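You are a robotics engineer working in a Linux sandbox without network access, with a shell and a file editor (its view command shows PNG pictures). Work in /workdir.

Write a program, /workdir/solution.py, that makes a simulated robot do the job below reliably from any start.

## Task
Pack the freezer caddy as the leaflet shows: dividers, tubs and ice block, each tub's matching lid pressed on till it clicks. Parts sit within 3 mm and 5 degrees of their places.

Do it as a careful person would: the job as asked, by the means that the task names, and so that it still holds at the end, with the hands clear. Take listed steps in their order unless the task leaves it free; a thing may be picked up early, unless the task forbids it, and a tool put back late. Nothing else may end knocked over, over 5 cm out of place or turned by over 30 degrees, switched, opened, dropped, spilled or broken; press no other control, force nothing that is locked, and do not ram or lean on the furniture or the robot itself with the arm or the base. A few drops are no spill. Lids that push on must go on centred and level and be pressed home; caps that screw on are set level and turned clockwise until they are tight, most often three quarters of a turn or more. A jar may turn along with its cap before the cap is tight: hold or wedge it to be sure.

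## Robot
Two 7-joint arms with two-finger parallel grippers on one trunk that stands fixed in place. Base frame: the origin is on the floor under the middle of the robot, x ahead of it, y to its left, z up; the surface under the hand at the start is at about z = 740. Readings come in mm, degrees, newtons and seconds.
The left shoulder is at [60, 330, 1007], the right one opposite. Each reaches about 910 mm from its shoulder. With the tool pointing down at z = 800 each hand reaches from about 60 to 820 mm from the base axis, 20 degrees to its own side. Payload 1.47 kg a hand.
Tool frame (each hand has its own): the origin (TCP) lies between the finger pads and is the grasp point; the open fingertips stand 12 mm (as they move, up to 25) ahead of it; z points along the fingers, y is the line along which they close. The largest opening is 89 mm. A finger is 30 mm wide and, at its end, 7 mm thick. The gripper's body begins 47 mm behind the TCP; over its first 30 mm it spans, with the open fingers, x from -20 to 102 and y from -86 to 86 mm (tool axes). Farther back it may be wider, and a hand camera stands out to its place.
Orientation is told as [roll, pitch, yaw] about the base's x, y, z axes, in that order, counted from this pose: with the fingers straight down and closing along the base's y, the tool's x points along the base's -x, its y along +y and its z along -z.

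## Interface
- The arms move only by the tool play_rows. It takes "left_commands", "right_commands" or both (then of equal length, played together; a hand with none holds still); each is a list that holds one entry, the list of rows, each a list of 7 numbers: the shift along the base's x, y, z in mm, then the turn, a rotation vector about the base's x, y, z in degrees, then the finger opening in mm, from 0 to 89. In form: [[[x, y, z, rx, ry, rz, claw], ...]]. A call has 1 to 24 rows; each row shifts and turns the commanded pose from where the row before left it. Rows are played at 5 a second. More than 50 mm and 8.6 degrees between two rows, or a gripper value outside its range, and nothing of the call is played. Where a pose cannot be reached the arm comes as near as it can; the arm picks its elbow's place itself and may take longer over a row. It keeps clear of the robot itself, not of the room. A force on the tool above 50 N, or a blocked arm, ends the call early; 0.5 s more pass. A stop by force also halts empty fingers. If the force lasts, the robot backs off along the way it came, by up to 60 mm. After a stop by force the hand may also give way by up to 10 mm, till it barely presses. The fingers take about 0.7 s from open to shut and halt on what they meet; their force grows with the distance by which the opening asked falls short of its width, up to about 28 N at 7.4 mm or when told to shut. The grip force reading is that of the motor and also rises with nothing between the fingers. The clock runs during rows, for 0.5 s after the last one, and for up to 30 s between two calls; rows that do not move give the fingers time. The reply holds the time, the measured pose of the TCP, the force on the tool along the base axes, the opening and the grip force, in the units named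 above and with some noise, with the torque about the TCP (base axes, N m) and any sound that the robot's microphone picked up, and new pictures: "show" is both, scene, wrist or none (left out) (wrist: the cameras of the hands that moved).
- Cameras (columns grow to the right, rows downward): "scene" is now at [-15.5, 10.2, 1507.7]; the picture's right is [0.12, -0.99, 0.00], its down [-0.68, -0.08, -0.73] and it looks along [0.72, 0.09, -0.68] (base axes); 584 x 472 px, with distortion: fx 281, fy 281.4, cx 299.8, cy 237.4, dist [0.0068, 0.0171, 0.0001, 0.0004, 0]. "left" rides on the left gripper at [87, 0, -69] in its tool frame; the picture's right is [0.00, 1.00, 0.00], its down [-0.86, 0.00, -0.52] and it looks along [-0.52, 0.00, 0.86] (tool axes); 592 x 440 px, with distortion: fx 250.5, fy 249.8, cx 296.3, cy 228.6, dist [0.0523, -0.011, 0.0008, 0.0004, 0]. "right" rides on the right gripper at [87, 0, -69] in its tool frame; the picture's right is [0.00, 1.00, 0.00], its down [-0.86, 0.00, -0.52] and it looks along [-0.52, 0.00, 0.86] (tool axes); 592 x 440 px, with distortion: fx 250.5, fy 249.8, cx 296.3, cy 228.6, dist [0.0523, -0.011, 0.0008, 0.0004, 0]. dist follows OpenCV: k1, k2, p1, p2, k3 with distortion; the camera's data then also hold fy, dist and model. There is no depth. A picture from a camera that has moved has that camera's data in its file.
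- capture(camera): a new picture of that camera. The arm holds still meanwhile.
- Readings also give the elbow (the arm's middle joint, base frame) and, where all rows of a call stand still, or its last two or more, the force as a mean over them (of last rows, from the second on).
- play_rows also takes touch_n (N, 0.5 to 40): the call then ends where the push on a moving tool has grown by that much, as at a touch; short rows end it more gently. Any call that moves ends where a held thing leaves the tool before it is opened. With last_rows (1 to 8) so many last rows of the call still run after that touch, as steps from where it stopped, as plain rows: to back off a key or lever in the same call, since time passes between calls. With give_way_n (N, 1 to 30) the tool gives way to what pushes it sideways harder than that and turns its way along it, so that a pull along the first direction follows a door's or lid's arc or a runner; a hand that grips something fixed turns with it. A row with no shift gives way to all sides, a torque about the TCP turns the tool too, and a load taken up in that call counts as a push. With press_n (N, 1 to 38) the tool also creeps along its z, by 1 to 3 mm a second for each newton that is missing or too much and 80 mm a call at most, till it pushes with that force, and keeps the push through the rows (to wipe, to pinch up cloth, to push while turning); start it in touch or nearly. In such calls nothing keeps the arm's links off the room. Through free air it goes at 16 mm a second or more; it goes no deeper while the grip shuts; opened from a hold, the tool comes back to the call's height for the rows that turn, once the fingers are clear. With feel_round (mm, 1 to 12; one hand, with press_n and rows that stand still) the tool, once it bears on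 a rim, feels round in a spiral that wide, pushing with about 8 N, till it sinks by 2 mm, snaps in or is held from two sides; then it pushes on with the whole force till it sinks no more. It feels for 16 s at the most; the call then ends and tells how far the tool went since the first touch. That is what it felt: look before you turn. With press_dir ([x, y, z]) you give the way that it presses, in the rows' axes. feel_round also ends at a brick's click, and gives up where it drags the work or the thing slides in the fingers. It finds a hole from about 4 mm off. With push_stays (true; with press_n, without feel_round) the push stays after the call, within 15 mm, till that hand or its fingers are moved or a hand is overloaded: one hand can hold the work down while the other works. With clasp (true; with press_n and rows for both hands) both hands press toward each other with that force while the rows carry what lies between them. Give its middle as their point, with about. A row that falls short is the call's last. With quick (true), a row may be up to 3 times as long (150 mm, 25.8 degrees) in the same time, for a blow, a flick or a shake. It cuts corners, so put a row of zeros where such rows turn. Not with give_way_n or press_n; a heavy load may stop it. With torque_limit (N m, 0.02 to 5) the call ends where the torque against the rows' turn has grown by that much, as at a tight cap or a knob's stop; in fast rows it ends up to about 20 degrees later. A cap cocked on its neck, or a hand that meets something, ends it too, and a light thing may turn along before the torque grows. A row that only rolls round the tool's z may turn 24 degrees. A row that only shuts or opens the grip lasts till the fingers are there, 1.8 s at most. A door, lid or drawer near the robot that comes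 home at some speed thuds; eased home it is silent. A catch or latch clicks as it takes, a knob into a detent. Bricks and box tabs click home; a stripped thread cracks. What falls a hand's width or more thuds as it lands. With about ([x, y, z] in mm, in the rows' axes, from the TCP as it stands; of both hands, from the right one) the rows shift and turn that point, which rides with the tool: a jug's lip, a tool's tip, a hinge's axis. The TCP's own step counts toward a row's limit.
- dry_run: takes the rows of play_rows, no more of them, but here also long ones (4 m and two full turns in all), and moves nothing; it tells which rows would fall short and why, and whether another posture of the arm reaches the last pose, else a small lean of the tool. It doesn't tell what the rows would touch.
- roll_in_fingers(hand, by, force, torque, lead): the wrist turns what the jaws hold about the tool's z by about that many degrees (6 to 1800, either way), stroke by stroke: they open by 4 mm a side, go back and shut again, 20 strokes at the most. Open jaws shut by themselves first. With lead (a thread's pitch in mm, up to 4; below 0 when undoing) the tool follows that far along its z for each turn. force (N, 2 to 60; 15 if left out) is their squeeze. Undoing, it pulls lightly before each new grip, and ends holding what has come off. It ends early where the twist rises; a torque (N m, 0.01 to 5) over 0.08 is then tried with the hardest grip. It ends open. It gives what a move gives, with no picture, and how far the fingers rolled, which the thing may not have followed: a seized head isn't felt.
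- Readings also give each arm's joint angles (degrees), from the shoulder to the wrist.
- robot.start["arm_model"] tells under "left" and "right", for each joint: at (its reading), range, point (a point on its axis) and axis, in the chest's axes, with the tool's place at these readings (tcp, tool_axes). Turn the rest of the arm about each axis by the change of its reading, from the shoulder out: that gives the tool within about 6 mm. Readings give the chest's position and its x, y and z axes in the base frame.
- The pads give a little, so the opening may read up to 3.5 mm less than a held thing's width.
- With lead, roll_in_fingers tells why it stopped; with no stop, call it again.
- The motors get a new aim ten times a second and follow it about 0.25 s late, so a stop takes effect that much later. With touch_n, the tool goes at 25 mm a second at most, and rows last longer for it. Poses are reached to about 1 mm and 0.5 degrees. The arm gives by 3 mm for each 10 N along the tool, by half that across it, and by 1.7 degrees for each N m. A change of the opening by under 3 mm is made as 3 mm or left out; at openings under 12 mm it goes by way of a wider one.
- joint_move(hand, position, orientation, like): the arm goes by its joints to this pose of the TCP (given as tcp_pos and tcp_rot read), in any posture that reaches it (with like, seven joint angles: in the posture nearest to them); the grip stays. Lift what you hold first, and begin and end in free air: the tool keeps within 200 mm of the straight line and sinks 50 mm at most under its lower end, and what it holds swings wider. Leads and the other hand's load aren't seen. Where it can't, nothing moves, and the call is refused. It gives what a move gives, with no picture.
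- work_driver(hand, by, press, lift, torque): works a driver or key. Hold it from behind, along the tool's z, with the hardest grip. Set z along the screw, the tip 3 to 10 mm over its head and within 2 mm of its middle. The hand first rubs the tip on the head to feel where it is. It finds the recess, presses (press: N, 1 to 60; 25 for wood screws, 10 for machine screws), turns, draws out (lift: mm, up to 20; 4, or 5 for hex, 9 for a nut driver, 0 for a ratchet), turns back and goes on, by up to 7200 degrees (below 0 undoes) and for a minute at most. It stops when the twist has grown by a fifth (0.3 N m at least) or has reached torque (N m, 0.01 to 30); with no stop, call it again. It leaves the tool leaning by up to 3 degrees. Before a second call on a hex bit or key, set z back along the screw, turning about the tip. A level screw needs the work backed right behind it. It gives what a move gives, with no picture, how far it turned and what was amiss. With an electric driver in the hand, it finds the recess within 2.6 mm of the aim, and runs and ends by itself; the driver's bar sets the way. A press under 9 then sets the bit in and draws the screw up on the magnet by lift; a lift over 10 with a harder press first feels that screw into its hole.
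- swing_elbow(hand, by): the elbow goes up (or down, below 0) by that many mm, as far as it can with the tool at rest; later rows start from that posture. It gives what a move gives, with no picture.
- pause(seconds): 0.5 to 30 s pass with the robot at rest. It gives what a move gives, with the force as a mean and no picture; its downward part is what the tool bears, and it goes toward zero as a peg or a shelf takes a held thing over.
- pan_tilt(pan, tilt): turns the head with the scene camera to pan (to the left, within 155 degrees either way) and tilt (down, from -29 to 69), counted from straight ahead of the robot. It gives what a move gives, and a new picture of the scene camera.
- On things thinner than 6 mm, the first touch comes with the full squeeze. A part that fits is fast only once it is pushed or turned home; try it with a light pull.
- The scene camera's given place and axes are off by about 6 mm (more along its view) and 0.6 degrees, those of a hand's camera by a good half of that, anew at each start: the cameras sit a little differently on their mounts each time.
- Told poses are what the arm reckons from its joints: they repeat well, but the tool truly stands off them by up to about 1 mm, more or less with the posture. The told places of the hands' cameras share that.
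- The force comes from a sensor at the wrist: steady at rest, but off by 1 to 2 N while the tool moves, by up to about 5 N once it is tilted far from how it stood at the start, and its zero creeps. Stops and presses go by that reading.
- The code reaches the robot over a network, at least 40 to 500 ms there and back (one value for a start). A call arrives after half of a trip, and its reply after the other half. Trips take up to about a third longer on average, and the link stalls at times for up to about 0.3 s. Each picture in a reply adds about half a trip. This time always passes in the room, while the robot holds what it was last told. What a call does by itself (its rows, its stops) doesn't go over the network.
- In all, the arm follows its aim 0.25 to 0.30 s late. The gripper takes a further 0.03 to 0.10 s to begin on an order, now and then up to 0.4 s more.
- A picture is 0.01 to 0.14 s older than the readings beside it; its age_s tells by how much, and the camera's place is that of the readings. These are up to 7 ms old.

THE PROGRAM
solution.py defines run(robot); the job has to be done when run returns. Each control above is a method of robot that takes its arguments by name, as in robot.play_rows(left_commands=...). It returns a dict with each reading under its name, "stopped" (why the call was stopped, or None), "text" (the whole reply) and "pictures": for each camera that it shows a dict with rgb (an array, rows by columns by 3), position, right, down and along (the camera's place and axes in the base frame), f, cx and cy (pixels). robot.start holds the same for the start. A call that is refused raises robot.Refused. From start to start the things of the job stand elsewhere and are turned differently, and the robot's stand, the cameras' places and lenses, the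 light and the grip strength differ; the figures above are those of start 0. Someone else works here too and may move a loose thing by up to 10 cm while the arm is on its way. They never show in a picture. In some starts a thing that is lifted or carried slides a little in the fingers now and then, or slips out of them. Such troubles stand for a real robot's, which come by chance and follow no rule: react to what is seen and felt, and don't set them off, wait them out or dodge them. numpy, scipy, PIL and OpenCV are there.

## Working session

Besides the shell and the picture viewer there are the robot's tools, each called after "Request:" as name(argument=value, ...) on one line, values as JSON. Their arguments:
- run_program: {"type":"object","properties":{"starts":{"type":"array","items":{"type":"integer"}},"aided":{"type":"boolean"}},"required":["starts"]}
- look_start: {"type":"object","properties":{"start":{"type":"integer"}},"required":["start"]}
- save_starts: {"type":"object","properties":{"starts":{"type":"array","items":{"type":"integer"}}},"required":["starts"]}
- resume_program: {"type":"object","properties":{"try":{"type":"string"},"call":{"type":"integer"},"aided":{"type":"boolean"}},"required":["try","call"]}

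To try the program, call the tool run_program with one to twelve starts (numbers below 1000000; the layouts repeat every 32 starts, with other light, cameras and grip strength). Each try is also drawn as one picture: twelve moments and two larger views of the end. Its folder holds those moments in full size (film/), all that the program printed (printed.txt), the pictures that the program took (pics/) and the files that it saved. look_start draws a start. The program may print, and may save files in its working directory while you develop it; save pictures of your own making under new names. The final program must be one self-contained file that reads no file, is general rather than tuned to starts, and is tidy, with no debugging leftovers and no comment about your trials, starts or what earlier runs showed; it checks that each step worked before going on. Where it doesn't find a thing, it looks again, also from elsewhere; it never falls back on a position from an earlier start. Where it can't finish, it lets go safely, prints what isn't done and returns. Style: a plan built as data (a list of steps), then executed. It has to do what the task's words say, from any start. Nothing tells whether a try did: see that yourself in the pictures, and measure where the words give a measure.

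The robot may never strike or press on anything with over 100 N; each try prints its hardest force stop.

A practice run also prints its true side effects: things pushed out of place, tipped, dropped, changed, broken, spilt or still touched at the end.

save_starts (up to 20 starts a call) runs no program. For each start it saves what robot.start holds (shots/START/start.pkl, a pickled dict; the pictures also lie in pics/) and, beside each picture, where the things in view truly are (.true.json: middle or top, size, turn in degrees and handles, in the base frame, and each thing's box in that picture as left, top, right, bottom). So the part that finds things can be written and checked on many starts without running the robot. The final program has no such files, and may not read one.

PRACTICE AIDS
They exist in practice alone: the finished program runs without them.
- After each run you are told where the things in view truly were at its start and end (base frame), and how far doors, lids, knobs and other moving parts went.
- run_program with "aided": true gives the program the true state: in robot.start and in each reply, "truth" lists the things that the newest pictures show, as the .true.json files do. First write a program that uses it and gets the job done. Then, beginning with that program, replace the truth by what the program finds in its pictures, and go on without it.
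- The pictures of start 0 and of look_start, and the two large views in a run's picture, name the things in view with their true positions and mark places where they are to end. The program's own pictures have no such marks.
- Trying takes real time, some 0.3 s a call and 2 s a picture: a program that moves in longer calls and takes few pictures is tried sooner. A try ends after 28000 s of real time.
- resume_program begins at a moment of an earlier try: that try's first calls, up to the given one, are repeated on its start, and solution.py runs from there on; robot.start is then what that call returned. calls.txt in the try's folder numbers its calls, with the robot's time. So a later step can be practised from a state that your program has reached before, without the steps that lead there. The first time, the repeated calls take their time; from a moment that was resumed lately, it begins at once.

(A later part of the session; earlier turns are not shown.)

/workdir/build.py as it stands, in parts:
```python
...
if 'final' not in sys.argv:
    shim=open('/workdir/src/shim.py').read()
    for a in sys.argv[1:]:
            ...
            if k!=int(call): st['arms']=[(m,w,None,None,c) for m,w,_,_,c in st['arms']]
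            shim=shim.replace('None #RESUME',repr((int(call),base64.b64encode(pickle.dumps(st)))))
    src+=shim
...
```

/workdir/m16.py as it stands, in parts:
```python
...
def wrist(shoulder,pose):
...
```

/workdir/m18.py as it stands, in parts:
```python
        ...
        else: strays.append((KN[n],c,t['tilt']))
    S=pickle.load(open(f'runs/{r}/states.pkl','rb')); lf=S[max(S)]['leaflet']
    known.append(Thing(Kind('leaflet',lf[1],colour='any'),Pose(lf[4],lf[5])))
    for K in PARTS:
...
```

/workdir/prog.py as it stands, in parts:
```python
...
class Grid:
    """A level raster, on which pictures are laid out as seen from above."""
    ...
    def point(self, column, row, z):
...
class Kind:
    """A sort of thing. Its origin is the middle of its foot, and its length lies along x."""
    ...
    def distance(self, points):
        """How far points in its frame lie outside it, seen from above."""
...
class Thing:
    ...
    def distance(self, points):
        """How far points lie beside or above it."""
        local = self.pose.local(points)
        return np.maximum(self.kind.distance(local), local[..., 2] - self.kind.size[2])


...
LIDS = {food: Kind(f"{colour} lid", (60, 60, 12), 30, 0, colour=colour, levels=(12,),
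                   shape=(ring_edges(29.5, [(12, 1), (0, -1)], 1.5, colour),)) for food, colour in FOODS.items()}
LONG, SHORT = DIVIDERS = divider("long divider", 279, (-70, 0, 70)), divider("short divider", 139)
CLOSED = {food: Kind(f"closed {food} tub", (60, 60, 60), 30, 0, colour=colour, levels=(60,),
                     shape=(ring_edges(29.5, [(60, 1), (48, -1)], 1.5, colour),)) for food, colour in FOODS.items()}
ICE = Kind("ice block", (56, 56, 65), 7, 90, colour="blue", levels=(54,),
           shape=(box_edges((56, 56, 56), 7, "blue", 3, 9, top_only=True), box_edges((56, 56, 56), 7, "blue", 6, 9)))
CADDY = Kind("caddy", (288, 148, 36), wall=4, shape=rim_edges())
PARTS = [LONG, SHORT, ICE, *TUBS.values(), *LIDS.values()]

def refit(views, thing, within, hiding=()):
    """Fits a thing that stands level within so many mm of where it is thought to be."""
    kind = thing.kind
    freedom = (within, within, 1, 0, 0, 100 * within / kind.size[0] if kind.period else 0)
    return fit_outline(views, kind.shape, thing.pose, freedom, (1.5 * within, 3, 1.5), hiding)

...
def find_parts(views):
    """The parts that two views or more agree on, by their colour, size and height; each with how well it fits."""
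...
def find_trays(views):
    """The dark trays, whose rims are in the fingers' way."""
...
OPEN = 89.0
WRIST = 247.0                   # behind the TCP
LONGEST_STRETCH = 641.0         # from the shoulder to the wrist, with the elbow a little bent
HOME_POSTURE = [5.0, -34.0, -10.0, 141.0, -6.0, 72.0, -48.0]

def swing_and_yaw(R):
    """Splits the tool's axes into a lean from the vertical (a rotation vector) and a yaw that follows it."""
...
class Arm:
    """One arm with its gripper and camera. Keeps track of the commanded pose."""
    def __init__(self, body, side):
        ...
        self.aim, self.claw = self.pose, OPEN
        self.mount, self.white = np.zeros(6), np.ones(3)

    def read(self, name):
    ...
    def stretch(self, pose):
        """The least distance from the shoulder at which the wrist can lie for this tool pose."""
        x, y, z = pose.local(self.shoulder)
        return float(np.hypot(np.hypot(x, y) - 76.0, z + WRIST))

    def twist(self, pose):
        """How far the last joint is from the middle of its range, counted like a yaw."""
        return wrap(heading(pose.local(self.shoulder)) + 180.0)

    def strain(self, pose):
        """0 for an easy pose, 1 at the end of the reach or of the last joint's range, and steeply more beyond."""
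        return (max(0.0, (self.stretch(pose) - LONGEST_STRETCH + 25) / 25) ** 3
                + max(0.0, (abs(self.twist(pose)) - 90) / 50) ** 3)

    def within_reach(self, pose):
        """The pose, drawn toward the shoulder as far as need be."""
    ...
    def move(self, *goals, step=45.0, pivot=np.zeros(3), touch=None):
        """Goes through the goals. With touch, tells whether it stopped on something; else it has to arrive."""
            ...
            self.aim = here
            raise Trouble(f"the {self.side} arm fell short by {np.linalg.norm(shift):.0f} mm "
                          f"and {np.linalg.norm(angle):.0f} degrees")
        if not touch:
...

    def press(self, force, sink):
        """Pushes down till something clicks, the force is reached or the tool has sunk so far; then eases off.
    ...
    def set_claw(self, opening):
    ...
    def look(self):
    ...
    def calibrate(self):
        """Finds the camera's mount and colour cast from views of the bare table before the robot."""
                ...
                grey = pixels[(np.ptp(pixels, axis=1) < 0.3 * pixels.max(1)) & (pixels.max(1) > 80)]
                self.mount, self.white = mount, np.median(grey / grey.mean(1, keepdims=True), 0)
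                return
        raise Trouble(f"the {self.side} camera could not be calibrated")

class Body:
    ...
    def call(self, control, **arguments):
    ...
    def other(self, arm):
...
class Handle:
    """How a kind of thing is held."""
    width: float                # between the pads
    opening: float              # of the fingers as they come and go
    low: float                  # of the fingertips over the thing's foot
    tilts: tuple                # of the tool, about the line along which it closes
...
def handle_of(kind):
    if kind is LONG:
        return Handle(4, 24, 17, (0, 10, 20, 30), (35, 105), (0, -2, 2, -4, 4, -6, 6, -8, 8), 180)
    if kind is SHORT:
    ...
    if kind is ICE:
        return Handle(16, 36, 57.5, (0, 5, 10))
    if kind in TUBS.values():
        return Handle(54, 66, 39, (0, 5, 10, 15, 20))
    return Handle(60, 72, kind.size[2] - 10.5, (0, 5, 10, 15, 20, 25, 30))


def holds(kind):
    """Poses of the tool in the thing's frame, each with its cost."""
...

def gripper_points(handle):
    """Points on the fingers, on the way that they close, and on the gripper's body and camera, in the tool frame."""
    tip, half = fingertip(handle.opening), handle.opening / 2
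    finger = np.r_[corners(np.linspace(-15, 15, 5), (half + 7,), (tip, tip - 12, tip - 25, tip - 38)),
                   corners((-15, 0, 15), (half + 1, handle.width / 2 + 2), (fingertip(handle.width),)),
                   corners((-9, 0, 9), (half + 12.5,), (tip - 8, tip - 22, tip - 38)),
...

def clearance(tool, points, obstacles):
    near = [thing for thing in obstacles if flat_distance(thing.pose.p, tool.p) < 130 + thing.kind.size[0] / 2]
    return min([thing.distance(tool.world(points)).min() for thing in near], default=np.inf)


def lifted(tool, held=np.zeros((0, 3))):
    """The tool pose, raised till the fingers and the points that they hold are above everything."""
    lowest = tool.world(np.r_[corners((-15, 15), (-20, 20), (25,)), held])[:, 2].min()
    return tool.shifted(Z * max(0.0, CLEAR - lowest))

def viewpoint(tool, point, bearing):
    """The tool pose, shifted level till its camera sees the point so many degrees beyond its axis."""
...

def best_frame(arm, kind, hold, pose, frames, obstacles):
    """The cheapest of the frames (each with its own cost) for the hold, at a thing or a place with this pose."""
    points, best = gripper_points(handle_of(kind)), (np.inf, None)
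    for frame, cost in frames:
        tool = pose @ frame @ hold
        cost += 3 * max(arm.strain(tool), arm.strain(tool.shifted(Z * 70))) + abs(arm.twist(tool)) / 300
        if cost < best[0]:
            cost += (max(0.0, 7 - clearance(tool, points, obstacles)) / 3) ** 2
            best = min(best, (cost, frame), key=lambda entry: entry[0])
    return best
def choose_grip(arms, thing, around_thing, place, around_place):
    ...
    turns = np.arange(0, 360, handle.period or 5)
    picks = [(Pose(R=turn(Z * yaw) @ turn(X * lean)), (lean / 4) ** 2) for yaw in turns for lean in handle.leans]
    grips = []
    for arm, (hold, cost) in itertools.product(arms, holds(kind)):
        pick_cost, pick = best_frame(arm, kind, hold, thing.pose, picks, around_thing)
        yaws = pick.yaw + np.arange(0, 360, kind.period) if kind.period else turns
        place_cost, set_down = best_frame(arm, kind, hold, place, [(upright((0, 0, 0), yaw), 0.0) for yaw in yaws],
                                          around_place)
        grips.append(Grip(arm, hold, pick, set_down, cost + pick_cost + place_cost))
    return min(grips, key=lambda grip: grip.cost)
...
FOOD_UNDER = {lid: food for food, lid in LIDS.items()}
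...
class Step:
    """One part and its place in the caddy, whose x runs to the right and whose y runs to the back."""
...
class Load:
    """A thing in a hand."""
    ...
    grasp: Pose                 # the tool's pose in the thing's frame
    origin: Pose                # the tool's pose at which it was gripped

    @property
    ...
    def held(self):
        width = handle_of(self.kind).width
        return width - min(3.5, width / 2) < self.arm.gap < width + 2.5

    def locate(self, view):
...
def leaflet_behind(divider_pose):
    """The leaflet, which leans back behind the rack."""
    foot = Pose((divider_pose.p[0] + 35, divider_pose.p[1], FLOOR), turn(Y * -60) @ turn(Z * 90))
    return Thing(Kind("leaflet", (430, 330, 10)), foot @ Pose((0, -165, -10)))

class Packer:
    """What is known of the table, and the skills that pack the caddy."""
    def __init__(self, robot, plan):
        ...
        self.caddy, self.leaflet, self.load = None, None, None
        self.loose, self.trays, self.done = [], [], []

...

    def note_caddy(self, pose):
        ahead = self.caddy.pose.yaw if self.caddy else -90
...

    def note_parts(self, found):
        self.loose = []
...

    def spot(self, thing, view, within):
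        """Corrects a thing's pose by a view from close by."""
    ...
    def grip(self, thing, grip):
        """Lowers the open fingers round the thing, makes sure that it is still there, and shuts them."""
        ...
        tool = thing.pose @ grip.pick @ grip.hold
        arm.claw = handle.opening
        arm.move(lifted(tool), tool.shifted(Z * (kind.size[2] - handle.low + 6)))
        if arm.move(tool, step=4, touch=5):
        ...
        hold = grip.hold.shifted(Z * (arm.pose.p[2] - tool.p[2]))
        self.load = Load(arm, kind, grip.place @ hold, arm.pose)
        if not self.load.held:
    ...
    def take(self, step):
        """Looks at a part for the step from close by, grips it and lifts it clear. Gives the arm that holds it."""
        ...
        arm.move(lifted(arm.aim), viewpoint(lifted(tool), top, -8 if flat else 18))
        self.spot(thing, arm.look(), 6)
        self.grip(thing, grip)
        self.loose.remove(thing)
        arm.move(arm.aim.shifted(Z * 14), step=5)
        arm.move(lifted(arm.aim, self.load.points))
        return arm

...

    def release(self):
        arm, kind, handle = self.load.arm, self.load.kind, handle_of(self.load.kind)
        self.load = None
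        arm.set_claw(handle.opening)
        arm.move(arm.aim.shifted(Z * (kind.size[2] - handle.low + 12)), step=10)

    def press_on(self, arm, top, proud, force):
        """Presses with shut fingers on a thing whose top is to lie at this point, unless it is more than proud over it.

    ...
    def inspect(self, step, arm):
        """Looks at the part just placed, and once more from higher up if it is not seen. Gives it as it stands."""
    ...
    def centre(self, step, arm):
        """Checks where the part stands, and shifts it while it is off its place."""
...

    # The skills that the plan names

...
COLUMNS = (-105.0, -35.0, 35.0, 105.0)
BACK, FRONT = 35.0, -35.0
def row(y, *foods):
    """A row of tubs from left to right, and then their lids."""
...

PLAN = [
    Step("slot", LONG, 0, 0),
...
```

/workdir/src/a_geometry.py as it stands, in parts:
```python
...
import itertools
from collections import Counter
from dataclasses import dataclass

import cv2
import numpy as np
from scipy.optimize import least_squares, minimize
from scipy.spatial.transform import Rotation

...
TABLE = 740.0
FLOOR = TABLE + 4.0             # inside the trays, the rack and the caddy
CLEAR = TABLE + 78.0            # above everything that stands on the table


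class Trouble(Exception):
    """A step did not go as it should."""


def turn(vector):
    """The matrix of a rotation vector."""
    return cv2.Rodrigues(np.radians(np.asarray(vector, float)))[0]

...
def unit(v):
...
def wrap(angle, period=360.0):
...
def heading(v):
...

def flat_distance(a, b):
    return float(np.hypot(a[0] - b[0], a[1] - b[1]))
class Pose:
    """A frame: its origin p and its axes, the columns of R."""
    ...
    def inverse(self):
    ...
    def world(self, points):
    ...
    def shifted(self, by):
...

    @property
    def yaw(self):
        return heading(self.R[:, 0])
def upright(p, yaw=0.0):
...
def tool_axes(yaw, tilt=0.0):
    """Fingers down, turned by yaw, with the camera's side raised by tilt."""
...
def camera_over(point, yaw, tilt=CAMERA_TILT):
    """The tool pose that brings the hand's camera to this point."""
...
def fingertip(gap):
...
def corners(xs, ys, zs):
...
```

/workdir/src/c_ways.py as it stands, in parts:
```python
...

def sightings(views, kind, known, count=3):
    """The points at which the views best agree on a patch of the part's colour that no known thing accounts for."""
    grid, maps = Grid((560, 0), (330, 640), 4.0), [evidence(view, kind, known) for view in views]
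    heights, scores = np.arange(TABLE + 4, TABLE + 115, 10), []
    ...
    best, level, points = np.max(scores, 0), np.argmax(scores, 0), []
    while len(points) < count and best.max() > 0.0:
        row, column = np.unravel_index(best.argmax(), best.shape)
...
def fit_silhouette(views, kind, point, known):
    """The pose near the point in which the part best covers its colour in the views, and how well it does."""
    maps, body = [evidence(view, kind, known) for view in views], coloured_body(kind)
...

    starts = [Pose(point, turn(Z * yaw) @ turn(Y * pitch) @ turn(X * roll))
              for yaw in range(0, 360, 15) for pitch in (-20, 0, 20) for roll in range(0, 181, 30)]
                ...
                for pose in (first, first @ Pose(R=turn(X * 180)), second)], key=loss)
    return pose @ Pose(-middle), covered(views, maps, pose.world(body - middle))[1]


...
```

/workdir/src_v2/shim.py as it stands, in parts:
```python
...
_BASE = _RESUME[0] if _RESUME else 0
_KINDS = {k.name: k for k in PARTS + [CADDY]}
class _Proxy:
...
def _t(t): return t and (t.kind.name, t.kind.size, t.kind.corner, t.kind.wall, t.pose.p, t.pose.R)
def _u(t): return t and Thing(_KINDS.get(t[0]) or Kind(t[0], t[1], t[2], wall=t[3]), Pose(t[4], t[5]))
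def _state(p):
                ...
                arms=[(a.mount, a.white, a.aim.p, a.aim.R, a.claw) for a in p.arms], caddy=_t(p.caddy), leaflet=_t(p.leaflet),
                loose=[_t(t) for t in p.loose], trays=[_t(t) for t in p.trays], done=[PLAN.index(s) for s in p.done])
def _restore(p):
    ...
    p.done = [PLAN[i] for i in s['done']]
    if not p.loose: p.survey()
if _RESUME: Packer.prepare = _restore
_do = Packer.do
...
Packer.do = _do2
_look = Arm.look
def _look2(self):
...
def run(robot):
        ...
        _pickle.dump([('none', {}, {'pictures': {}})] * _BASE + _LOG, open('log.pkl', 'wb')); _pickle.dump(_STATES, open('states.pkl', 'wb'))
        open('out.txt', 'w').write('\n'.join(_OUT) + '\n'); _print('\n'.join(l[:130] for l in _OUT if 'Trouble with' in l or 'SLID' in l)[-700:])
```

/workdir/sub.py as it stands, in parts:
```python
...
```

```bash
cd /workdir && python3 - <<'E'
from sub import *
sub('m18.py',"""    S=pickle.load(open(f'runs/{r}/states.pkl','rb')); lf=S[max(S)]['leaflet']
    known.append(Thing(Kind('leaflet',lf[1],colour='any'),Pose(lf[4],lf[5])))""","""    import tools; known.append(leaflet_behind(Pose([t for t in tools.truth(int(r[9:])) if t['name']=='long divider'][0]['centre'])))""")
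sub(F,'Kind("leaflet", (430, 330, 10))','Kind("leaflet", (430, 330, 10), colour="any")')
E
python3 build.py; time python3 m18.py
```

```text
1399 lines
15 short divider tilt 90 z742 #0 0.75 [ -6 -16   2] | tilt 90 z746 #0 0.75 [-27 -21  -2] 
15 broth tub tilt 85 z769 #0 0.71 [-3 -5  5] FALSE ([482, -164, 764], 0.54)
15 spinach tub  FALSE ([498, -108, 764], 0.78)
15 red lid tilt 163 z754 #0 0.32 [-3 10 20] 
15 yellow lid  FALSE ([482, -164, 764], 0.5)
15 green lid  FALSE ([502, -108, 764], 0.71)
20 short divider tilt 69 z776 #0 0.58 [-19 -24 -12] 
20 ice block tilt 90 z768 #0 0.83 [ -3   0 -24] 
20 tomato tub tilt 85 z769 #0 0.69 [-8 -2 15] 
20 broth tub  FALSE ([658, -296, 744], 0.78)
20 spinach tub tilt 85 z769 #0 0.83 [  59 -514  -25] FALSE ([718, -216, 744], 0.83) ([526, -260, 744], 0.8)
20 yellow lid  FALSE ([658, -296, 744], 0.79)
20 green lid  FALSE ([718, -216, 744], 0.83) ([526, -260, 744], 0.78)
23 short divider tilt 90 z764 #1 0.54 [1 2 0] | tilt 91 z769 #0 0.76 [  2 -35  15] 
23 ice block tilt 90 z768 #0 0.77 [  0  -3 -24] 
23 tomato tub tilt 85 z765 #1 0.71 [-6  1 -1] 
23 broth tub tilt 85 z769 #1 0.68 [-3 -3  5] FALSE ([558, -296, 744], 0.8)
23 spinach tub tilt 77 z772 #1 0.75 [ 2  1 -8] FALSE ([630, -228, 754], 0.81)
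23 red lid tilt 13 z757 #1 0.64 [ -5  -4 -13] | tilt 13 z753 #2 0.50 [4 9 1] | tilt 180 z750 #0 0.81 [ 2 -2 -6] 
23 yellow lid  FALSE ([558, -296, 744], 0.8)
23 green lid  FALSE ([630, -228, 754], 0.79) ([510, -44, 784], 0.65)
26 short divider tilt 90 z742 #1 0.53 [  -5 -104    2] FALSE ([654, 100, 744], 0.54) ([642, -112, 744], 0.53)
26 ice block tilt 49 z789 #0 0.78 [-1  6 15] 
26 tomato tub tilt 86 z769 #2 0.76 [ 3 -1 -5] 
26 broth tub  FALSE ([570, -320, 754], 0.7)
26 spinach tub tilt 85 z765 #1 0.62 [  1   3 -11] FALSE ([586, -92, 774], 0.71)
26 red lid tilt 14 z757 #1 0.44 [ 3  7 -3] | tilt 175 z748 #0 0.80 [ 3 -2 -4] 
26 yellow lid  FALSE ([682, -428, 744], 0.81)
26 green lid  FALSE ([586, -92, 764], 0.58)
29 short divider tilt 98 z744 #0 0.78 [10 17 20] | tilt 93 z758 #0 0.78 [-19   0   6] FALSE ([746, 32, 744], 0.36)
29 ice block tilt 90 z768 #0 0.83 [  1  -1 -14] FALSE ([458, 144, 854], 0.11)
29 broth tub  FALSE ([774, -456, 854], 0.45)
29 spinach tub  FALSE ([530, -16, 764], 0.83)
29 red lid tilt 8 z754 #0 0.82 [  4  -2 -10] | tilt 180 z750 #1 0.74 [1 3 4] 
29 yellow lid  FALSE ([886, -456, 754], 0.57)
29 green lid  FALSE ([538, -12, 754], 0.84)
31 short divider tilt 95 z744 #1 0.61 [-2  3  0] | tilt 85 z748 #0 0.62 [  2 -27  -4] 
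31 ice block tilt 161 z773 NONE 
31 broth tub  FALSE ([682, -320, 744], 0.68)
31 spinach tub tilt 86 z769 #1 0.49 [ 9  5 25] FALSE ([474, -128, 744], 0.81)
31 red lid tilt 13 z757 #2 0.62 [  2  -2 -13] | tilt 6 z753 #0 0.76 [ 0  0 -9] | tilt 15 z757 #1 0.73 [0 3 7] 
31 yellow lid  FALSE ([682, -320, 744], 0.67)
31 green lid  FALSE ([478, -132, 754], 0.72) ([518, -72, 854], 0.12)
6 short divider tilt 52 z758 #0 0.46 [-10  29 -14] | tilt 7 z770 #2 0.11 [  9  25 -16] 
6 broth tub  FALSE ([482, -284, 744], 0.77)
6 spinach tub tilt 12 z777 #1 0.60 [2 0 7] FALSE ([534, -156, 754], 0.82)
6 red lid tilt 15 z757 #0 0.39 [ -1  10 -13] 
6 yellow lid  FALSE ([482, -284, 744], 0.78)
6 green lid  FALSE ([534, -152, 744], 0.62)
real	0m31.736s
user	0m30.718s
sys	0m1.196s
```

```bash
cd /workdir && python3 - <<'E'
from sub import *
W='src/c_ways.py'
# geometry
sub(A,'''from collections import Counter
from dataclasses import dataclass
''','''from collections import Counter
from contextlib import suppress
from dataclasses import dataclass
''')
sub(A,'from scipy.spatial.transform','from scipy.spatial import cKDTree\nfrom scipy.spatial.transform')
sub(A,'''    """A step did not go as it should."""
''','''    """A step did not go as it should."""


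class FellShort(Trouble):
    """An arm did not get to the pose that it was sent to."""
''')
sub(A,'''def flat_distance(a, b):''','''def lean(direction):
    """The angle between a direction and straight up."""
    return float(np.degrees(np.arccos(np.clip(direction[2], -1, 1))))


def flat_distance(a, b):''')
# things
sub(C,'''        """How far points lie beside or above it."""
        local = self.pose.local(points)
        return np.maximum(self.kind.distance(local), local[..., 2] - self.kind.size[2])
''','''        """How far points lie outside it."""
        local, half = self.pose.local(points), self.kind.size[2] / 2
        return np.maximum(self.kind.distance(local), np.abs(local[..., 2] - half) - half)

    @property
    def standing(self):
        """Whether it stands upright on the table or on a floor, as it did at first."""
        return lean(self.pose.R[:, 2]) < 0.1 and self.pose.p[2] < FLOOR + 0.1
''')
sub(W,'''def sightings(views, kind, known, count=3):''','''def sightings(views, kind, known, middle, reach):''')
sub(W,'Grid((560, 0), (330, 640), 4.0)','Grid(middle, reach, 4.0)')
sub(W,'len(points) < count and best.max() > 0.0','len(points) < 3 and best.max() > 0.02')
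sub(W,'''    """The pose near the point in which the part best covers its colour in the views, and how well it does."""''','''    """The pose near the point in which the part best covers a patch of its colour, if the two are alike."""''')
sub(W,'''    return pose @ Pose(-middle), covered(views, maps, pose.world(body - middle))[1]
''','''    total, mean = covered(views, maps, pose.world(body - middle))
    with_margin = covered(views, maps, pose.world(body - middle + 12 * unit(body - middle)))[0]
    print("   silhouette %.2f %.2f" % (mean, with_margin / max(total, 1)), pose.p, "%.0f" % lean(pose.R[:, 2])) #DBG
    return pose @ Pose(-middle) if mean > 0.5 and with_margin < 1.3 * total else None
''')
open(W,'a').write('''

def find_stray(views, kind, point, known):
    """The part that lies near the point in whatever way, or None."""
    for nearer in sightings(views, kind, known, point, 80)[:1]:
        pose = fit_silhouette(views, kind, nearer, known)
        if pose:
            pose = right_way_round(views, kind, pose)
            if lean(pose.R[:, 2]) < 10 and pose.p[2] < FLOOR + 5:
                fit = refit(views, Thing(kind, upright([*pose.p[:2], TABLE + 2], pose.yaw)), 4, rise=3)
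                print("   level", fit.pose.p, "%.2f" % fit.support, fit.count) #DBG
                if fit.support > 0.7 and fit.pose.p[2] < FLOOR + 1.5:
                    pose = upright([*fit.pose.p[:2], TABLE if fit.pose.p[2] < TABLE + 2 else FLOOR], fit.pose.yaw)
            return Thing(kind, pose)
    return None
''')
sub(C,'def refit(views, thing, within, hiding=()):','def refit(views, thing, within, hiding=(), rise=1):')
sub(C,'(within, within, 1, 0, 0,','(within, within, rise, 0, 0,')
# arm
sub(D,'''LONGEST_STRETCH =''','''WRIST_ASIDE = 76.0              # from the tool's axis
UPPER_ARM, FOREARM = 297.7, 351.2
FOREARM_KINK = 12.75            # between the forearm's axis and the line from the elbow to the wrist
LONGEST_STRETCH =''')
sub(D,'np.hypot(x, y) - 76.0','np.hypot(x, y) - WRIST_ASIDE')
sub(D,'''    def twist(self, pose):
        """How far the last joint is from the middle of its range, counted like a yaw."""
        return wrap(heading(pose.local(self.shoulder)) + 180.0)

    def strain(self, pose):
        """0 for an easy pose, 1 at the end of the reach or of the last joint's range, and steeply more beyond."""
        return (max(0.0, (self.stretch(pose) - LONGEST_STRETCH + 25) / 25) ** 3
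                + max(0.0, (abs(self.twist(pose)) - 90) / 50) ** 3)
''','''    def forearm(self, pose):
        """The direction of the forearm in the tool's frame, with the elbow up."""
        direction = -pose.local(self.shoulder)
        for _ in range(2):
            line = pose.world([*-WRIST_ASIDE * unit(direction[:2]), -WRIST]) - self.shoulder
            length, level = np.sqrt(line @ line), unit(line * (1, 1, 0))
            at_wrist = np.arccos(min((length ** 2 + FOREARM ** 2 - UPPER_ARM ** 2) / (2 * length * FOREARM), 1))
            slope = np.arcsin(line[2] / length) - at_wrist - np.radians(FOREARM_KINK)
            direction = (np.cos(slope) * level + np.sin(slope) * Z) @ pose.R
        return direction

    def twist(self, pose):
        """How far the last joint is from the middle of its range, counted like a yaw."""
        return heading(self.forearm(pose))

    def strain(self, pose):
        """Near 0 for an easy pose; 1 at the end of the reach or of the last joint's range, or with the wrist straight."""
        forearm = self.forearm(pose)
        twist = abs(heading(forearm))
        excess = (self.stretch(pose) - LONGEST_STRETCH + 25) / 25, (twist - 90) / 50, (30 - lean(forearm)) / 18
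        return twist / 900 + sum(max(0.0, part) ** 3 for part in excess)
''')
sub(D,'''raise Trouble(f"the {self.side} arm fell short by {np.linalg.norm(shift):.0f} mm "
                          f"and''','''raise FellShort(f"the {self.side} arm fell short by {np.linalg.norm(shift):.0f} mm "
                            f"and''')
s=open(D).read(); a=s.index('    @property\n    def wound_up'); b=s.index('    def press(')
s=s[:a]+'''    def turned_over(self, joint):
        """Whether that joint has swung round, so that it and its neighbours near the ends of their ranges."""
        return abs(self.read("joint angles")[joint]) > 100

    def go_home(self):
        """Goes up and out of the other arm's way, and turns back the shoulder and the wrist."""
        home = Pose((370, 380 * self.sign, 1000), tool_axes(135 * self.sign))
        with suppress(FellShort):
            if np.linalg.norm(self.pose.p - home.p) > 10:
                above = self.within_reach(lifted(self.aim, height=HIGH))
                self.move(above, *[] if self.turned_over(WRIST_ROLL) else [home])
        if np.linalg.norm(self.pose.p - home.p) > 10 or self.turned_over(SHOULDER_ROLL) or self.turned_over(WRIST_ROLL):
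            before = self.read("joint angles") #DBG
            self.body.call("joint_move", hand=self.side, position=home.p.tolist(), orientation=[0, 0, 135 * self.sign],
                           like=HOME_POSTURE)
            self.aim = home
            print("   unwound", self.side, before, self.read("joint angles"), self.pose.p) #DBG

'''+s[b:]
open(D,'w').write(s)
sub(D,'HOME_POSTURE =','SHOULDER_ROLL, WRIST_ROLL = 2, 4\nHOME_POSTURE =')
sub(D,'self.mount, self.white = np.zeros(6), np.ones(3)','self.mount, self.white, self.calibrated = np.zeros(6), np.ones(3), False')
sub(D,'''                self.mount, self.white = mount, np.median(grey / grey.mean(1, keepdims=True), 0)
''','''                self.mount, self.white = mount, np.median(grey / grey.mean(1, keepdims=True), 0)
                self.calibrated = True
''')
sub(A,'''CLEAR = TABLE + 78.0            # above everything that stands on the table
''','''CLEAR = TABLE + 78.0            # above everything that stands on the table
HIGH = TABLE + 145.0            # also above what may have fallen onto the caddy
''')
# grips
sub(E_,'''    opening: float              # of the fingers as they come and go
''','')
sub(E_,'Handle(4, 24, ','Handle(4, ',0); sub(E_,'Handle(16, 36, ','Handle(16, '); sub(E_,'Handle(54, 66, ','Handle(54, '); sub(E_,'Handle(60, 72, ','Handle(60, ')
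sub(E_,'''def holds(kind):''','''def opening_for(width):
    """The opening with which the fingers come and go."""
    return width + (20 if width < 20 else 12)


def holds(kind):''')
sub(E_,'def gripper_points(handle):','def gripper_points(width):')
sub(E_,'fingertip(handle.opening), handle.opening / 2','fingertip(opening_for(width)), opening_for(width) / 2')
sub(E_,'(half + 1, handle.width / 2 + 2), (fingertip(handle.width),)','(half + 1, width / 2 + 2), (fingertip(width),)')
sub(E_,'def lifted(tool, held=np.zeros((0, 3))):','def lifted(tool, held=np.zeros((0, 3)), height=CLEAR):')
sub(E_,'are above everything."""','are above that height."""')
sub(E_,'max(0.0, CLEAR - lowest)','max(0.0, height - lowest)')
sub(E_,'''def best_frame(arm, kind, hold, pose, frames, obstacles):''','''def best_frame(arm, width, hold, pose, frames, obstacles):''')
sub(E_,'gripper_points(handle_of(kind)), (np.inf','gripper_points(width), (np.inf')
sub(E_,'''        cost += 3 * max(arm.strain(tool), arm.strain(tool.shifted(Z * 70))) + abs(arm.twist(tool)) / 300
        if cost < best[0]:
            cost += (max(0.0, 7 - clearance(tool, points, obstacles)) / 3) ** 2
''','''        cost += reach_cost(arm, tool)
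        if cost < best[0]:
            cost += room_cost(tool, points, obstacles)
''')
sub(E_,'''def clearance(tool, points, obstacles):
    near = [thing for thing in obstacles if flat_distance(thing.pose.p, tool.p) < 130 + thing.kind.size[0] / 2]
    return min([thing.distance(tool.world(points)).min() for thing in near], default=np.inf)
''','''def room_cost(tool, points, obstacles):
    """Grows as the points, which ride with the tool, come within a few mm of an obstacle."""
    near = [thing for thing in obstacles if flat_distance(thing.pose.p, tool.p) < 130 + thing.kind.size[0] / 2]
    return (max([0.0] + [7 - thing.distance(tool.world(points)).min() for thing in near]) / 3) ** 2


def reach_cost(arm, tool):
    return 3 * max(arm.strain(tool), arm.strain(tool.shifted(Z * 70)))
''')
sub(E_,'best_frame(arm, kind, hold, thing.pose','best_frame(arm, handle.width, hold, thing.pose')
sub(E_,'''        place_cost, set_down = best_frame(arm, kind, hold, place, [(upright((0, 0, 0), yaw), 0.0) for yaw in yaws],
                                          around_place)
''','''        places = [(upright((0, 0, 0), yaw), 0.0) for yaw in yaws]
        place_cost, set_down = best_frame(arm, handle.width, hold, place, places, around_place)
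''')
sub(E_,'''(lean / 4) ** 2) for yaw in turns for lean in handle.leans]''','''(roll / 4) ** 2) for yaw in turns for roll in handle.leans]''')
sub(E_,'turn(X * lean)','turn(X * roll)')
E
cat > src/e_pinches.py <<'E'


# ---------------------------------------------------------------- grips for parts that have fallen

MEETING_POINT = np.array([440.0, 0.0, 1000.0])


@dataclass
class Pinch:
    """A grip from any side."""
    hold: Pose                  # the tool's pose in the thing's frame
    width: float
    depth: float                # of the fingertips beyond the line along which they close
    cost: float

    @property
    def stands_it_up(self):
        """Whether the thing can be set upright on the table from this grip."""
        return lean(-self.hold.R[:, 2]) < 35 and self.hold.world(gripper_points(self.width))[:, 2].min() > 1


def pinch_lines(kind):
    """Lines along which the fingers can close on a part: the middle, direction and length of each."""
    if kind in DIVIDERS:
        xs = (-105, -40, 40, 105) if kind is LONG else (-45, -22, 22, 45)
        return [((x, 0, z), across, width) for x in xs for z, across, width in ((18, Z, 36), (9, Y, 4), (27, Y, 4))]
    if kind is ICE:
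        return [((*shift * np.cross(Z, across)[:2], z), across, 56)
                for z in (18, 46) for across in (X, Y) for shift in (-18, 0, 18)]
    levels = ((6, 60),) if kind in LIDS.values() else ((16, 50), (46, 54))
    return [((0, 0, z), across, width) for z, width in levels for across in circle(1)[:12]]


def pinches(kind):
    for middle, across, width in pinch_lines(kind):
        for angle, side, depth in itertools.product(range(0, 360, 15), (1, -1), (1.2, 4.5, 10)):
            ahead = turn(across * angle) @ (Y if across[2] else Z)
            slant = abs(ahead[0]) * (kind in DIVIDERS)
            if slant < 0.6:
                axes = np.c_[np.cross(side * across, ahead), side * across, ahead]
                yield Pinch(Pose(middle + ahead * (depth - 15 * slant - fingertip(width)), axes), width, depth,
                            (10 - depth) / 6 + 2 * slant + np.hypot(*middle[:2]) / 100)


def gripper_cloud(pinch):
    """Points all through the open gripper and its camera, in the thing's frame."""
    hulls = gripper_hulls(opening_for(pinch.width)) + [corners((20, 104), (-48, 48), (-47, -90))]
    return pinch.hold.world(np.concatenate([np.linspace(a, b, 6) for hull in hulls
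                                            for a, b in itertools.combinations(hull, 2)]))


@dataclass
class Handover:
    """The second hand's grip, and the thing's pose in the air as that hand takes it."""
    pinch: Pinch
    pose: Pose
    cost: float


def plan_handover(giver, first, taker, kind):
    """The easiest way to pass a part from the first grip to one that stands it up, or None."""
    taken, seconds, options = cKDTree(gripper_cloud(first)), [], []
    for second in pinches(kind):
        if second.stands_it_up and first.hold.R[:, 2] @ second.hold.R[:, 2] < 0.7:
            room = taken.query(gripper_cloud(second))[0].min()
            if room > 5:
                seconds.append((second.cost + (max(0.0, 15 - room) / 6) ** 2, second))
    for cost, second in sorted(seconds, key=lambda entry: entry[0])[:40]:
        apart = second.hold.R[:, 2] - first.hold.R[:, 2]
        facing = Rotation.align_vectors([Y * giver.sign], [unit(apart)])[0].as_matrix()
        for angle in range(0, 360, 15):
            pose = Pose(MEETING_POINT, turn(Y * angle) @ facing) @ Pose(-(first.hold.p + second.hold.p) / 2)
            tools = (giver, pose @ first.hold), (taker, pose @ second.hold)
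            options.append(Handover(second, pose, cost + sum(3 * arm.strain(tool) + (lean(-tool.R[:, 2]) / 60) ** 2
                                                             for arm, tool in tools)))
    return min(options, key=lambda option: option.cost, default=None)


def plan_rescue(arms, thing, obstacles, failed):
    """The arm and grip that pick up a fallen part, and the handover if that grip cannot stand it up.

    failed lists the tool poses at which the fingers have met something or missed.
    """
    floor, options = max(TABLE, thing.hull()[:, 2].min() - 1), []
    for pinch in pinches(thing.kind):
        tool = thing.pose @ pinch.hold
        slope, points = lean(-tool.R[:, 2]), gripper_points(pinch.width)
        if slope < 46:
            cost = (pinch.cost + (slope / 25) ** 2 + 2 * (not pinch.stands_it_up) + room_cost(tool, points, obstacles)
                    + 2 * max(0.0, floor - tool.world(points)[:, 2].min())
                    + sum(5 for other in failed if np.linalg.norm(other.p - tool.p) < 15
                          and abs(other.R[:, 1] @ tool.R[:, 1]) > 0.94))
            options += [(cost + reach_cost(arm, tool), arm, pinch) for arm in arms]
    plans = []
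    for cost, arm, pinch in sorted(options, key=lambda option: option[0])[:12]:
        handover = None if pinch.stands_it_up else plan_handover(arm, pinch, arm.body.other(arm), thing.kind)
        if handover or pinch.stands_it_up:
            plans.append((cost + (handover.cost / 2 if handover else 0), arm, pinch, handover))
    if not plans:
        raise Trouble(f"the {thing.kind.name} cannot be gripped as it lies")
    print("   rescue costs", np.array([plan[0] for plan in plans])) #DBG
    return min(plans, key=lambda plan: plan[0])[1:]


def free_spot(load, caddy, obstacles):
    """A pose on the bare table before the caddy in which the load can be put down."""
    frames = []
    for ahead, y, yaw in itertools.product((170, 230), range(-240, 241, 60), range(0, 360, 15)):
        R = turn(Z * yaw) @ load.lay
        hull = load.kind.hull() @ R.T
        pose = Pose(np.array([caddy.pose.p[0] - ahead, y, TABLE]) - [*hull.mean(0)[:2], hull[:, 2].min()], R)
        middle = np.r_[pose.world(load.kind.hull()).mean(0)[:2], TABLE + 5]
        spine = middle + np.outer(np.linspace(-0.5, 0.5, 9), R[:, 0] * (1, 1, 0)) * load.kind.size[0]
        room = min(thing.distance(spine).min() for thing in obstacles)
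        frames.append((pose, (max(0.0, 80 - room) / 25) ** 2 + ahead / 200 + abs(y) / 400))
    return best_frame(load.arm, load.width, load.grasp, Pose(), frames, obstacles)[1]
E
python3 - <<'E'
import os; os.chdir('/workdir')
from sub import *
sub(F,'''    origin: Pose                # the tool's pose at which it was gripped
''','''    width: float                # between the pads
    lay: np.ndarray             # the thing's axes in which it can be put down from this grip
''')
sub(F,'''        width = handle_of(self.kind).width
        return width - min(3.5, width / 2) < self.arm.gap < width + 2.5
''','''        return self.width - min(3.5, self.width / 2) < self.arm.gap < self.width + 2.5
''')
s=open(F).read()
a=s.index('        self.loose, self.trays, self.done = [], [], []'); b=s.index('    def note_caddy')
s=s[:a]+'''        self.loose, self.trays, self.done, self.failed_grips = [], [], [], []
        self.unsure = True

    def use(self, arm):
        self.body.other(arm).go_home()
        if arm.turned_over(SHOULDER_ROLL) or arm.turned_over(WRIST_ROLL):
            arm.go_home()
        return arm

    # Looking

    def sweep(self, arm, x, aside, z, tilt):
        """Views from above, along the arm's half of the table."""
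        self.use(arm).claw = 10
        views = []
        for y in (480, 340, 180, 20) if arm.sign > 0 else (-420, -280, -120, 40):
            arm.move(camera_over(np.array([x, min(y + aside, 480), z], float), 180, tilt))
            views.append(arm.look())
        return views

    def survey(self):
        """Looks over the table with both hands' cameras, and from other places while something is missing."""
        caddy, untouched = None, not self.caddy
        for number, line in enumerate(((600, 0, 1090, 28), (700, 30, 1060, 20), (480, -40, 1080, 15))):
            sweeps = [self.sweep(arm, *line) for arm in self.arms]
            if number == 0:
                self.trays = [tray for views in sweeps for tray in find_trays(views)]
                self.loose = [thing for thing in self.loose
                              if thing.standing and any(refit(views, thing, 4).support > 0.45 for views in sweeps)]
            caddy = caddy or max(filter(None, map(find_caddy, sweeps)), key=lambda fit: fit.count, default=None)
            if not caddy:
                continue
            self.note_caddy(caddy.pose)
            if untouched:
                for _, thing in sorted([entry for views in sweeps for entry in find_parts(views)], key=lambda e: -e[0]):
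                    self.note(thing)
            for kind in self.missing():
                points = sightings(sum(sweeps, []), kind, self.known(), (560, 0), (330, 640))
                any(self.examine(kind, point) for point in points)
            print("survey", self.caddy.pose.p, self.caddy.pose.yaw, len(self.loose), len(self.trays), [kind.name for kind in self.missing()]) #DBG
            if not self.missing():
                return
        if not caddy:
            raise Trouble("the caddy was not found")

    def examine(self, kind, point):
        """Looks at a place from four sides, and notes how the part lies there. Tells whether there is one."""
        arm = self.use(self.arms[int(point[1] < 0)])
        arm.claw, views = OPEN, []
        arm.move(arm.within_reach(lifted(arm.aim, height=HIGH)))
        for bearing in (60, 135, 225, 300):
            tool = Pose(Z * (HIGH + 60), tool_axes(heading(point - arm.shoulder) + bearing * arm.sign))
            arm.move(arm.within_reach(viewpoint(tool, np.minimum(point, (np.inf, 400, np.inf)), 0)))
            views.append(arm.look())
        thing = find_stray(views, kind, point, self.known())
        print("   EXAMINED", kind.name, *((thing.pose.world(Z * kind.size[2] / 2), "%.0f" % lean(thing.pose.R[:, 2]), thing.standing) if thing else ()), [(t["centre"], t["tilt"]) for t in self.body.reading.get("truth", []) if t["name"][-3:] in kind.name and flat_distance(t["centre"], point) < 60]) #DBG
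        if thing:
            self.loose.append(thing)
        return bool(thing)

'''+s[b:]
a=s.index('    def note_parts'); b=s.index('    def spot(self')
s=s[:a]+'''    def note(self, thing):
        if all(other.distance(thing.pose.p + Z) > 6 for other in self.loose):
            self.loose.append(thing)
            if thing.kind is LONG:
                self.leaflet = leaflet_behind(thing.pose)

    def missing(self):
        needed = Counter(step.kind for step in self.plan if step.kind in PARTS and step not in self.done)
        return list((needed - Counter(thing.kind for thing in self.loose)).elements())

    def packed(self):
        return [Thing(step.kind, self.caddy.pose @ step.pose) for step in self.done]

    def known(self):
        return self.loose + self.packed() + self.trays + [self.caddy] + [self.leaflet] * bool(self.leaflet)

    def obstacles(self, beside):
        """Everything on the table but the parts that stand at that pose."""
        return [thing for thing in self.known() if thing.kind.wall or flat_distance(thing.pose.p, beside.p) > 10]

'''+s[b:]
a=s.index('    def release(self):'); b=s.index('    def press_on')
s=s[:a]+'''    def release(self):
        """Opens the fingers and raises them over what they held."""
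        load, arm, self.load = self.load, self.load.arm, None
        arm.set_claw(opening_for(load.width))
        top = arm.aim.world(load.points)[:, 2].max()
        arm.move(lifted(arm.aim, height=top + 8), step=10)

'''+s[b:]
a=s.index('    # The skills that the plan names')
s=s[:a]+'''    # Setting fallen parts upright

    def pinch(self, arm, pose, pinch):
        """Slides the open fingers over a thing with this pose and shuts them. Gives the tool's pose in its frame."""
        tool, opening = pose @ pinch.hold, opening_for(pinch.width)
        if arm.move(tool @ Pose(-Z * 12), tool @ Pose(Z * 1.5), step=4, touch=4):
            print("   touched", tool.local(arm.pose.p), arm.force) #DBG
            if tool.local(arm.pose.p)[2] < -pinch.depth - 3:
                raise Trouble("the fingers met something on their way")
            arm.move(arm.aim @ Pose(Z * (fingertip(opening) - fingertip(pinch.width) - 0.5)), step=2)
        arm.set_claw(max(0.0, pinch.width - 16))
        print("   pinched", arm.side, pinch.width, arm.gap, arm.force, tool.local(arm.pose.p)) #DBG
        if abs(arm.gap - pinch.width) > min(7, pinch.width / 2):
            raise Trouble("the fingers did not close on the part")
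        return pinch.hold @ Pose(Z * tool.local(arm.pose.p)[2])

    def hand_over(self, handover):
        """Passes the load to the other hand in the air."""
        load, giver, taker = self.load, self.load.arm, self.body.other(self.load.arm)
        giver.move(handover.pose @ load.grasp)
        taker.claw = opening_for(handover.pinch.width)
        taker.move(handover.pose @ handover.pinch.hold @ Pose(-Z * 70))
        taker.look() #DBG
        try:
            grasp = self.pinch(taker, giver.pose @ load.grasp.inverse(), handover.pinch)
            self.load = Load(taker, load.kind, grasp, taker.gap, np.eye(3))
        finally:
            idle, width = (taker, handover.pinch.width) if self.load is load else (giver, load.width)
            idle.set_claw(opening_for(width))
            idle.move(idle.aim @ Pose(-Z * 90), step=12)
            idle.go_home()

    def put_down(self):
        """Sets the load on a free spot of the table, and gives that spot."""
        load, arm = self.load, self.load.arm
        spot = free_spot(load, self.caddy, self.known())
        tool = spot @ load.grasp
        arm.move(arm.within_reach(lifted(arm.aim, load.points, HIGH)), lifted(tool, load.points, HIGH))
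        arm.move(lifted(tool, load.points))
        arm.move(tool.shifted(-Z * 8), step=5, touch=5)
        print("   put down", spot.p, arm.pose.p - tool.p, arm.force) #DBG
        self.release()
        return spot

    def rescue(self, thing):
        """Picks up a part that does not stand as it should, and stands it on the table."""
        self.loose.remove(thing)
        arm, pinch, handover = plan_rescue(self.arms, thing, self.known(), self.failed_grips)
        tool = thing.pose @ pinch.hold
        print("   RESCUE", thing.kind.name, arm.side, pinch.hold.p, pinch.width, pinch.depth, *swing_and_yaw(tool.R), *((handover.pinch.hold.p, handover.pinch.depth, "%.1f" % handover.cost, (handover.pose @ pinch.hold).R[:, 2], (handover.pose @ handover.pinch.hold).R[:, 2]) if handover else ())) #DBG
        before = tool @ Pose(-Z * 50)
        self.use(arm).claw = opening_for(pinch.width)
        arm.move(arm.within_reach(lifted(arm.aim, height=HIGH)), arm.within_reach(lifted(before, height=HIGH)))
        self.failed_grips.append(tool)
        if arm.move(before, step=5, touch=5):
            raise Trouble(f"the hand met something over the {thing.kind.name}")
        grasp = self.pinch(arm, thing.pose, pinch)
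        self.failed_grips.pop()
        self.load = Load(arm, thing.kind, grasp, arm.gap, thing.pose.R if handover else np.eye(3))
        arm.move(arm.aim.shifted(Z * 30), step=5)
        if handover:
            arm.move(arm.within_reach(lifted(arm.aim, self.load.points, HIGH)))
            self.hand_over(handover)
        if not self.examine(thing.kind, self.put_down().world(Z * thing.kind.size[2] / 2)):
            raise Trouble(f"the {thing.kind.name} is not where it was put down")

    def tidy(self):
        """Stands up the parts that have fallen, the uppermost first."""
        for _ in range(4):
            strays = [thing for thing in self.loose if not thing.standing]
            if not strays:
                return
            self.rescue(max(strays, key=lambda thing: thing.hull()[:, 2].max()))
        raise Trouble("a part does not stay upright")

    # The skills that the plan names

    def slot(self, step):
        arm = self.take(step)
        place = self.set_down(step, 41, 6, 20)
        if abs(self.press_on(arm, place.p + Z * step.kind.size[2], 21, 8)) > 2.5:
            raise Trouble(f"the {step.kind.name} does not go all the way down")
        self.inspect(step, arm)
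        self.done.append(step)

    def stand(self, step):
        arm = self.take(step)
        self.set_down(step, 41, 4)
        self.centre(step, arm)
        self.done.append(step)

    def cap(self, step):
        for _ in range(3):
            arm = self.take(step)
            self.body.clicked = False
            try:
                self.press_on(arm, self.set_down(step, 15, 4).p + Z * step.kind.size[2], 5, 38)
            finally:
                self.done += [step] * self.body.clicked
            if self.body.clicked:
                return
            self.loose.append(self.inspect(step, arm))
        raise Trouble(f"the {step.kind.name} does not click")

    def check(self, step):
        self.centre(step, self.use(self.arms[int(step.x > 0)]))
        self.done.append(step)

    # Carrying out a step

    def let_go(self):
        """Puts down what a hand still holds, and takes both hands clear."""
        if self.load and self.load.held:
            self.load.arm.go_home()
            self.use(self.load.arm)
            self.put_down()
        self.load = None
        for arm in sorted(self.arms, key=lambda arm: arm.pose.p[2]):
            if arm.gap > max(arm.claw, 0) + 2 or arm.gap < 2:
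                arm.set_claw(opening_for(arm.gap))
            arm.go_home()

    def get_bearings(self):
        self.let_go()
        for arm in self.arms:
            if not arm.calibrated:
                self.use(arm).calibrate()
        self.survey()
        self.unsure = False

    def do(self, step):
        """Does a step. After a trouble it looks over the table again and begins the step anew."""
        for _ in range(8):
            try:
                if self.unsure:
                    self.get_bearings()
                self.tidy()
                getattr(self, step.skill)(step)
            except Trouble as trouble:
                print(f"Trouble with {step}: {trouble}")
                self.unsure = True
            if step in self.done:
                return
        raise Trouble(f"{step} did not succeed")
'''
open(F,'w').write(s)
sub(F,'''        arm.claw = handle.opening
''','''        arm.claw = opening_for(handle.width)
''')
sub(F,'grip.place @ hold, arm.pose)','grip.place @ hold, handle.width, np.eye(3))')
sub(F,'''        self.spot(thing, arm.look(), 6)
        self.grip(thing, grip)
        self.loose.remove(thing)
''','''        self.loose.remove(thing)
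        self.spot(thing, arm.look(), 6)
        self.grip(thing, grip)
''')
s=open(G).read(); a=s.index('PLAN = [')
s=s[:a]+'''def checks(y, *kinds):
    return [Step("check", kind, x, y) for x, kind in zip(COLUMNS, kinds)]


PLAN = [
    Step("slot", LONG, 0, 0),
    Step("slot", SHORT, -70, 0, 90),
    Step("slot", SHORT, 0, 0, 90),
    Step("slot", SHORT, 70, 0, 90),
    *row(BACK, "tomato", "tomato", "tomato", "broth"),
    *row(FRONT, "spinach", "spinach", "broth"),
    Step("stand", ICE, COLUMNS[3], FRONT),
]
PLAN += sorted([Step("check", CLOSED.get(FOOD_UNDER.get(step.kind), ICE), step.x, step.y)
                for step in PLAN if step.skill == "cap" or step.kind is ICE], key=lambda step: -step.x)


def run(robot):
    packer = Packer(robot, PLAN)
    try:
        for step in PLAN:
            if step not in packer.done: #DBG
              packer.do(step)
    except Trouble as trouble:
        print(f"Stopped: {trouble}")
    for _ in range(2):
        with suppress(Trouble):
            packer.let_go()
    left = [f"{step.skill} {step}" for step in PLAN if step not in packer.done]
    print("Not done: " + "; ".join(left) if left else "The caddy is packed.")
'''
s=s.replace('''def checks(y, *kinds):
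    return [Step("check", kind, x, y) for x, kind in zip(COLUMNS, kinds)]


''','').replace('''            if step not in packer.done: #DBG
              packer.do(step)''','''            if step in packer.done: continue #DBG
            packer.do(step)''')
open(G,'w').write(s)
sub(F,'if step.kind in PARTS and step not in self.done','if step.skill != "check" and step not in self.done')
S='src/shim.py'
sub(S,"""    if not p.loose: p.survey()
if _RESUME: Packer.prepare = _restore""","""    p.unsure = _RESUME[2] or s.get('unsure', False)
    for a in p.arms: a.calibrated = True
_init = Packer.__init__
def _init2(self, *a):
    _init(self, *a)
    if _RESUME: _restore(self)
Packer.__init__ = _init2""")
sub(S,"done=[PLAN.index(s) for s in p.done])","done=[PLAN.index(s) for s in p.done], unsure=p.unsure)")
sub(S,"""_look = Arm.look""","""_tidy = Packer.tidy
def _tidy2(self):
    _STATES[_BASE + len(_LOG)] = _state(self); return _tidy(self)
Packer.tidy = _tidy2
_look = Arm.look""")
sub(S,"_KINDS.get(t[0]) or Kind(t[0], t[1], t[2], wall=t[3])","_KINDS.get(t[0]) or Kind(t[0], t[1], t[2], wall=t[3], colour='any' if t[0] == 'leaflet' else 'white')")
sub(S,"for k in PARTS + [CADDY]}","for k in PARTS + [CADDY, *CLOSED.values()]}")
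sub(S,"if 'Trouble with' in l or 'SLID' in l)","if 'Trouble with' in l or 'SLID' in l or 'Not done' in l or 'is packed' in l or 'Stopped' in l)")
sub('build.py',"base64.b64encode(pickle.dumps(st)))","base64.b64encode(pickle.dumps(st)),k!=int(call))")
sub('sub.py',"A,B,C","W,N='src/c_ways.py','src/e_pinches.py'\nA,B,C")
E
python3 build.py; cat m4.py
```

```text
1708 lines
from dev import *
from tools import load,truth
import time
class R: pass
def leaflet(long):
    p=long.p
    return Thing(Kind('leaflet',(420,330,10)),Pose((p[0]+35+82+8.7,p[1],745+143-5),turn(Y*30)@turn(Y*-90)@turn(Z*90)))
KN={'long divider':LONG,'short divider':SHORT,'ice block':ICE,'frozen tomato tub':TUBS['tomato'],'frozen broth tub':TUBS['broth'],'frozen spinach tub':TUBS['spinach'],'tub lid':LIDS['tomato']}
for s in range(32):
    r=R(); r.start=load(s); b=Body(r)
    T=truth(s); things=[Thing(KN[t['name']],upright((*t['centre'][:2],744),t['yaw'])) for t in T if t['name'] in KN]
    c=[t for t in T if 'caddy' in t['name']][0]; caddy=upright((*c['centre'][:2],740),c['yaw'])
    lf=leaflet([t for t in things if t.kind is LONG][0].pose)
    cells=[(u,n) for u in (-105,-35,35,105) for n in (-35,35)]
    out=[]; t0=time.time()
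    def rep(g,t,pl):
        a=g.arm; pk=t.pose@g.pick@g.hold; pt=pl@g.place@g.hold
        return f"{a.side[0]}{g.cost:.1f}(t{np.degrees(np.arccos(-g.hold.R[2,2])):.0f},l{np.degrees(np.arccos(min(1,g.pick.R[2,2]))):.0f},{a.stretch(pk):.0f}/{a.stretch(pt):.0f})"
    for t in things:
        around=[o for o in things if o is not t]+[lf]
        if t.kind is LONG: places=[upright((0,0,4))]
        elif t.kind is SHORT: places=[upright((u,0,4),90) for u in (-70,70)]
        else: places=[upright((u,n,4 if t.kind not in LIDS.values() else 52)) for u,n in ((-105,35),(105,35),(105,-35),(-105,-35))]
        gs=[]
        for p in places:
            pl=caddy@p
            ar=[lf]+([Thing(Kind('x',(60,60,60),30,0),caddy@upright((u,n,4))) for u,n in cells if flat_distance((u,n),p.p)>1] if t.kind not in (LONG,SHORT) else [])
            gs.append((choose_grip((b.left,b.right),t,around,pl,ar),t,pl))
        g=max(gs,key=lambda g:g[0].cost)
        if g[0].cost>4: out.append(t.kind.name+':'+rep(*g))
    print(s,'%.0fs'%(time.time()-t0),c['centre'][:2],c['yaw'],' '.join(out),flush=True)
```

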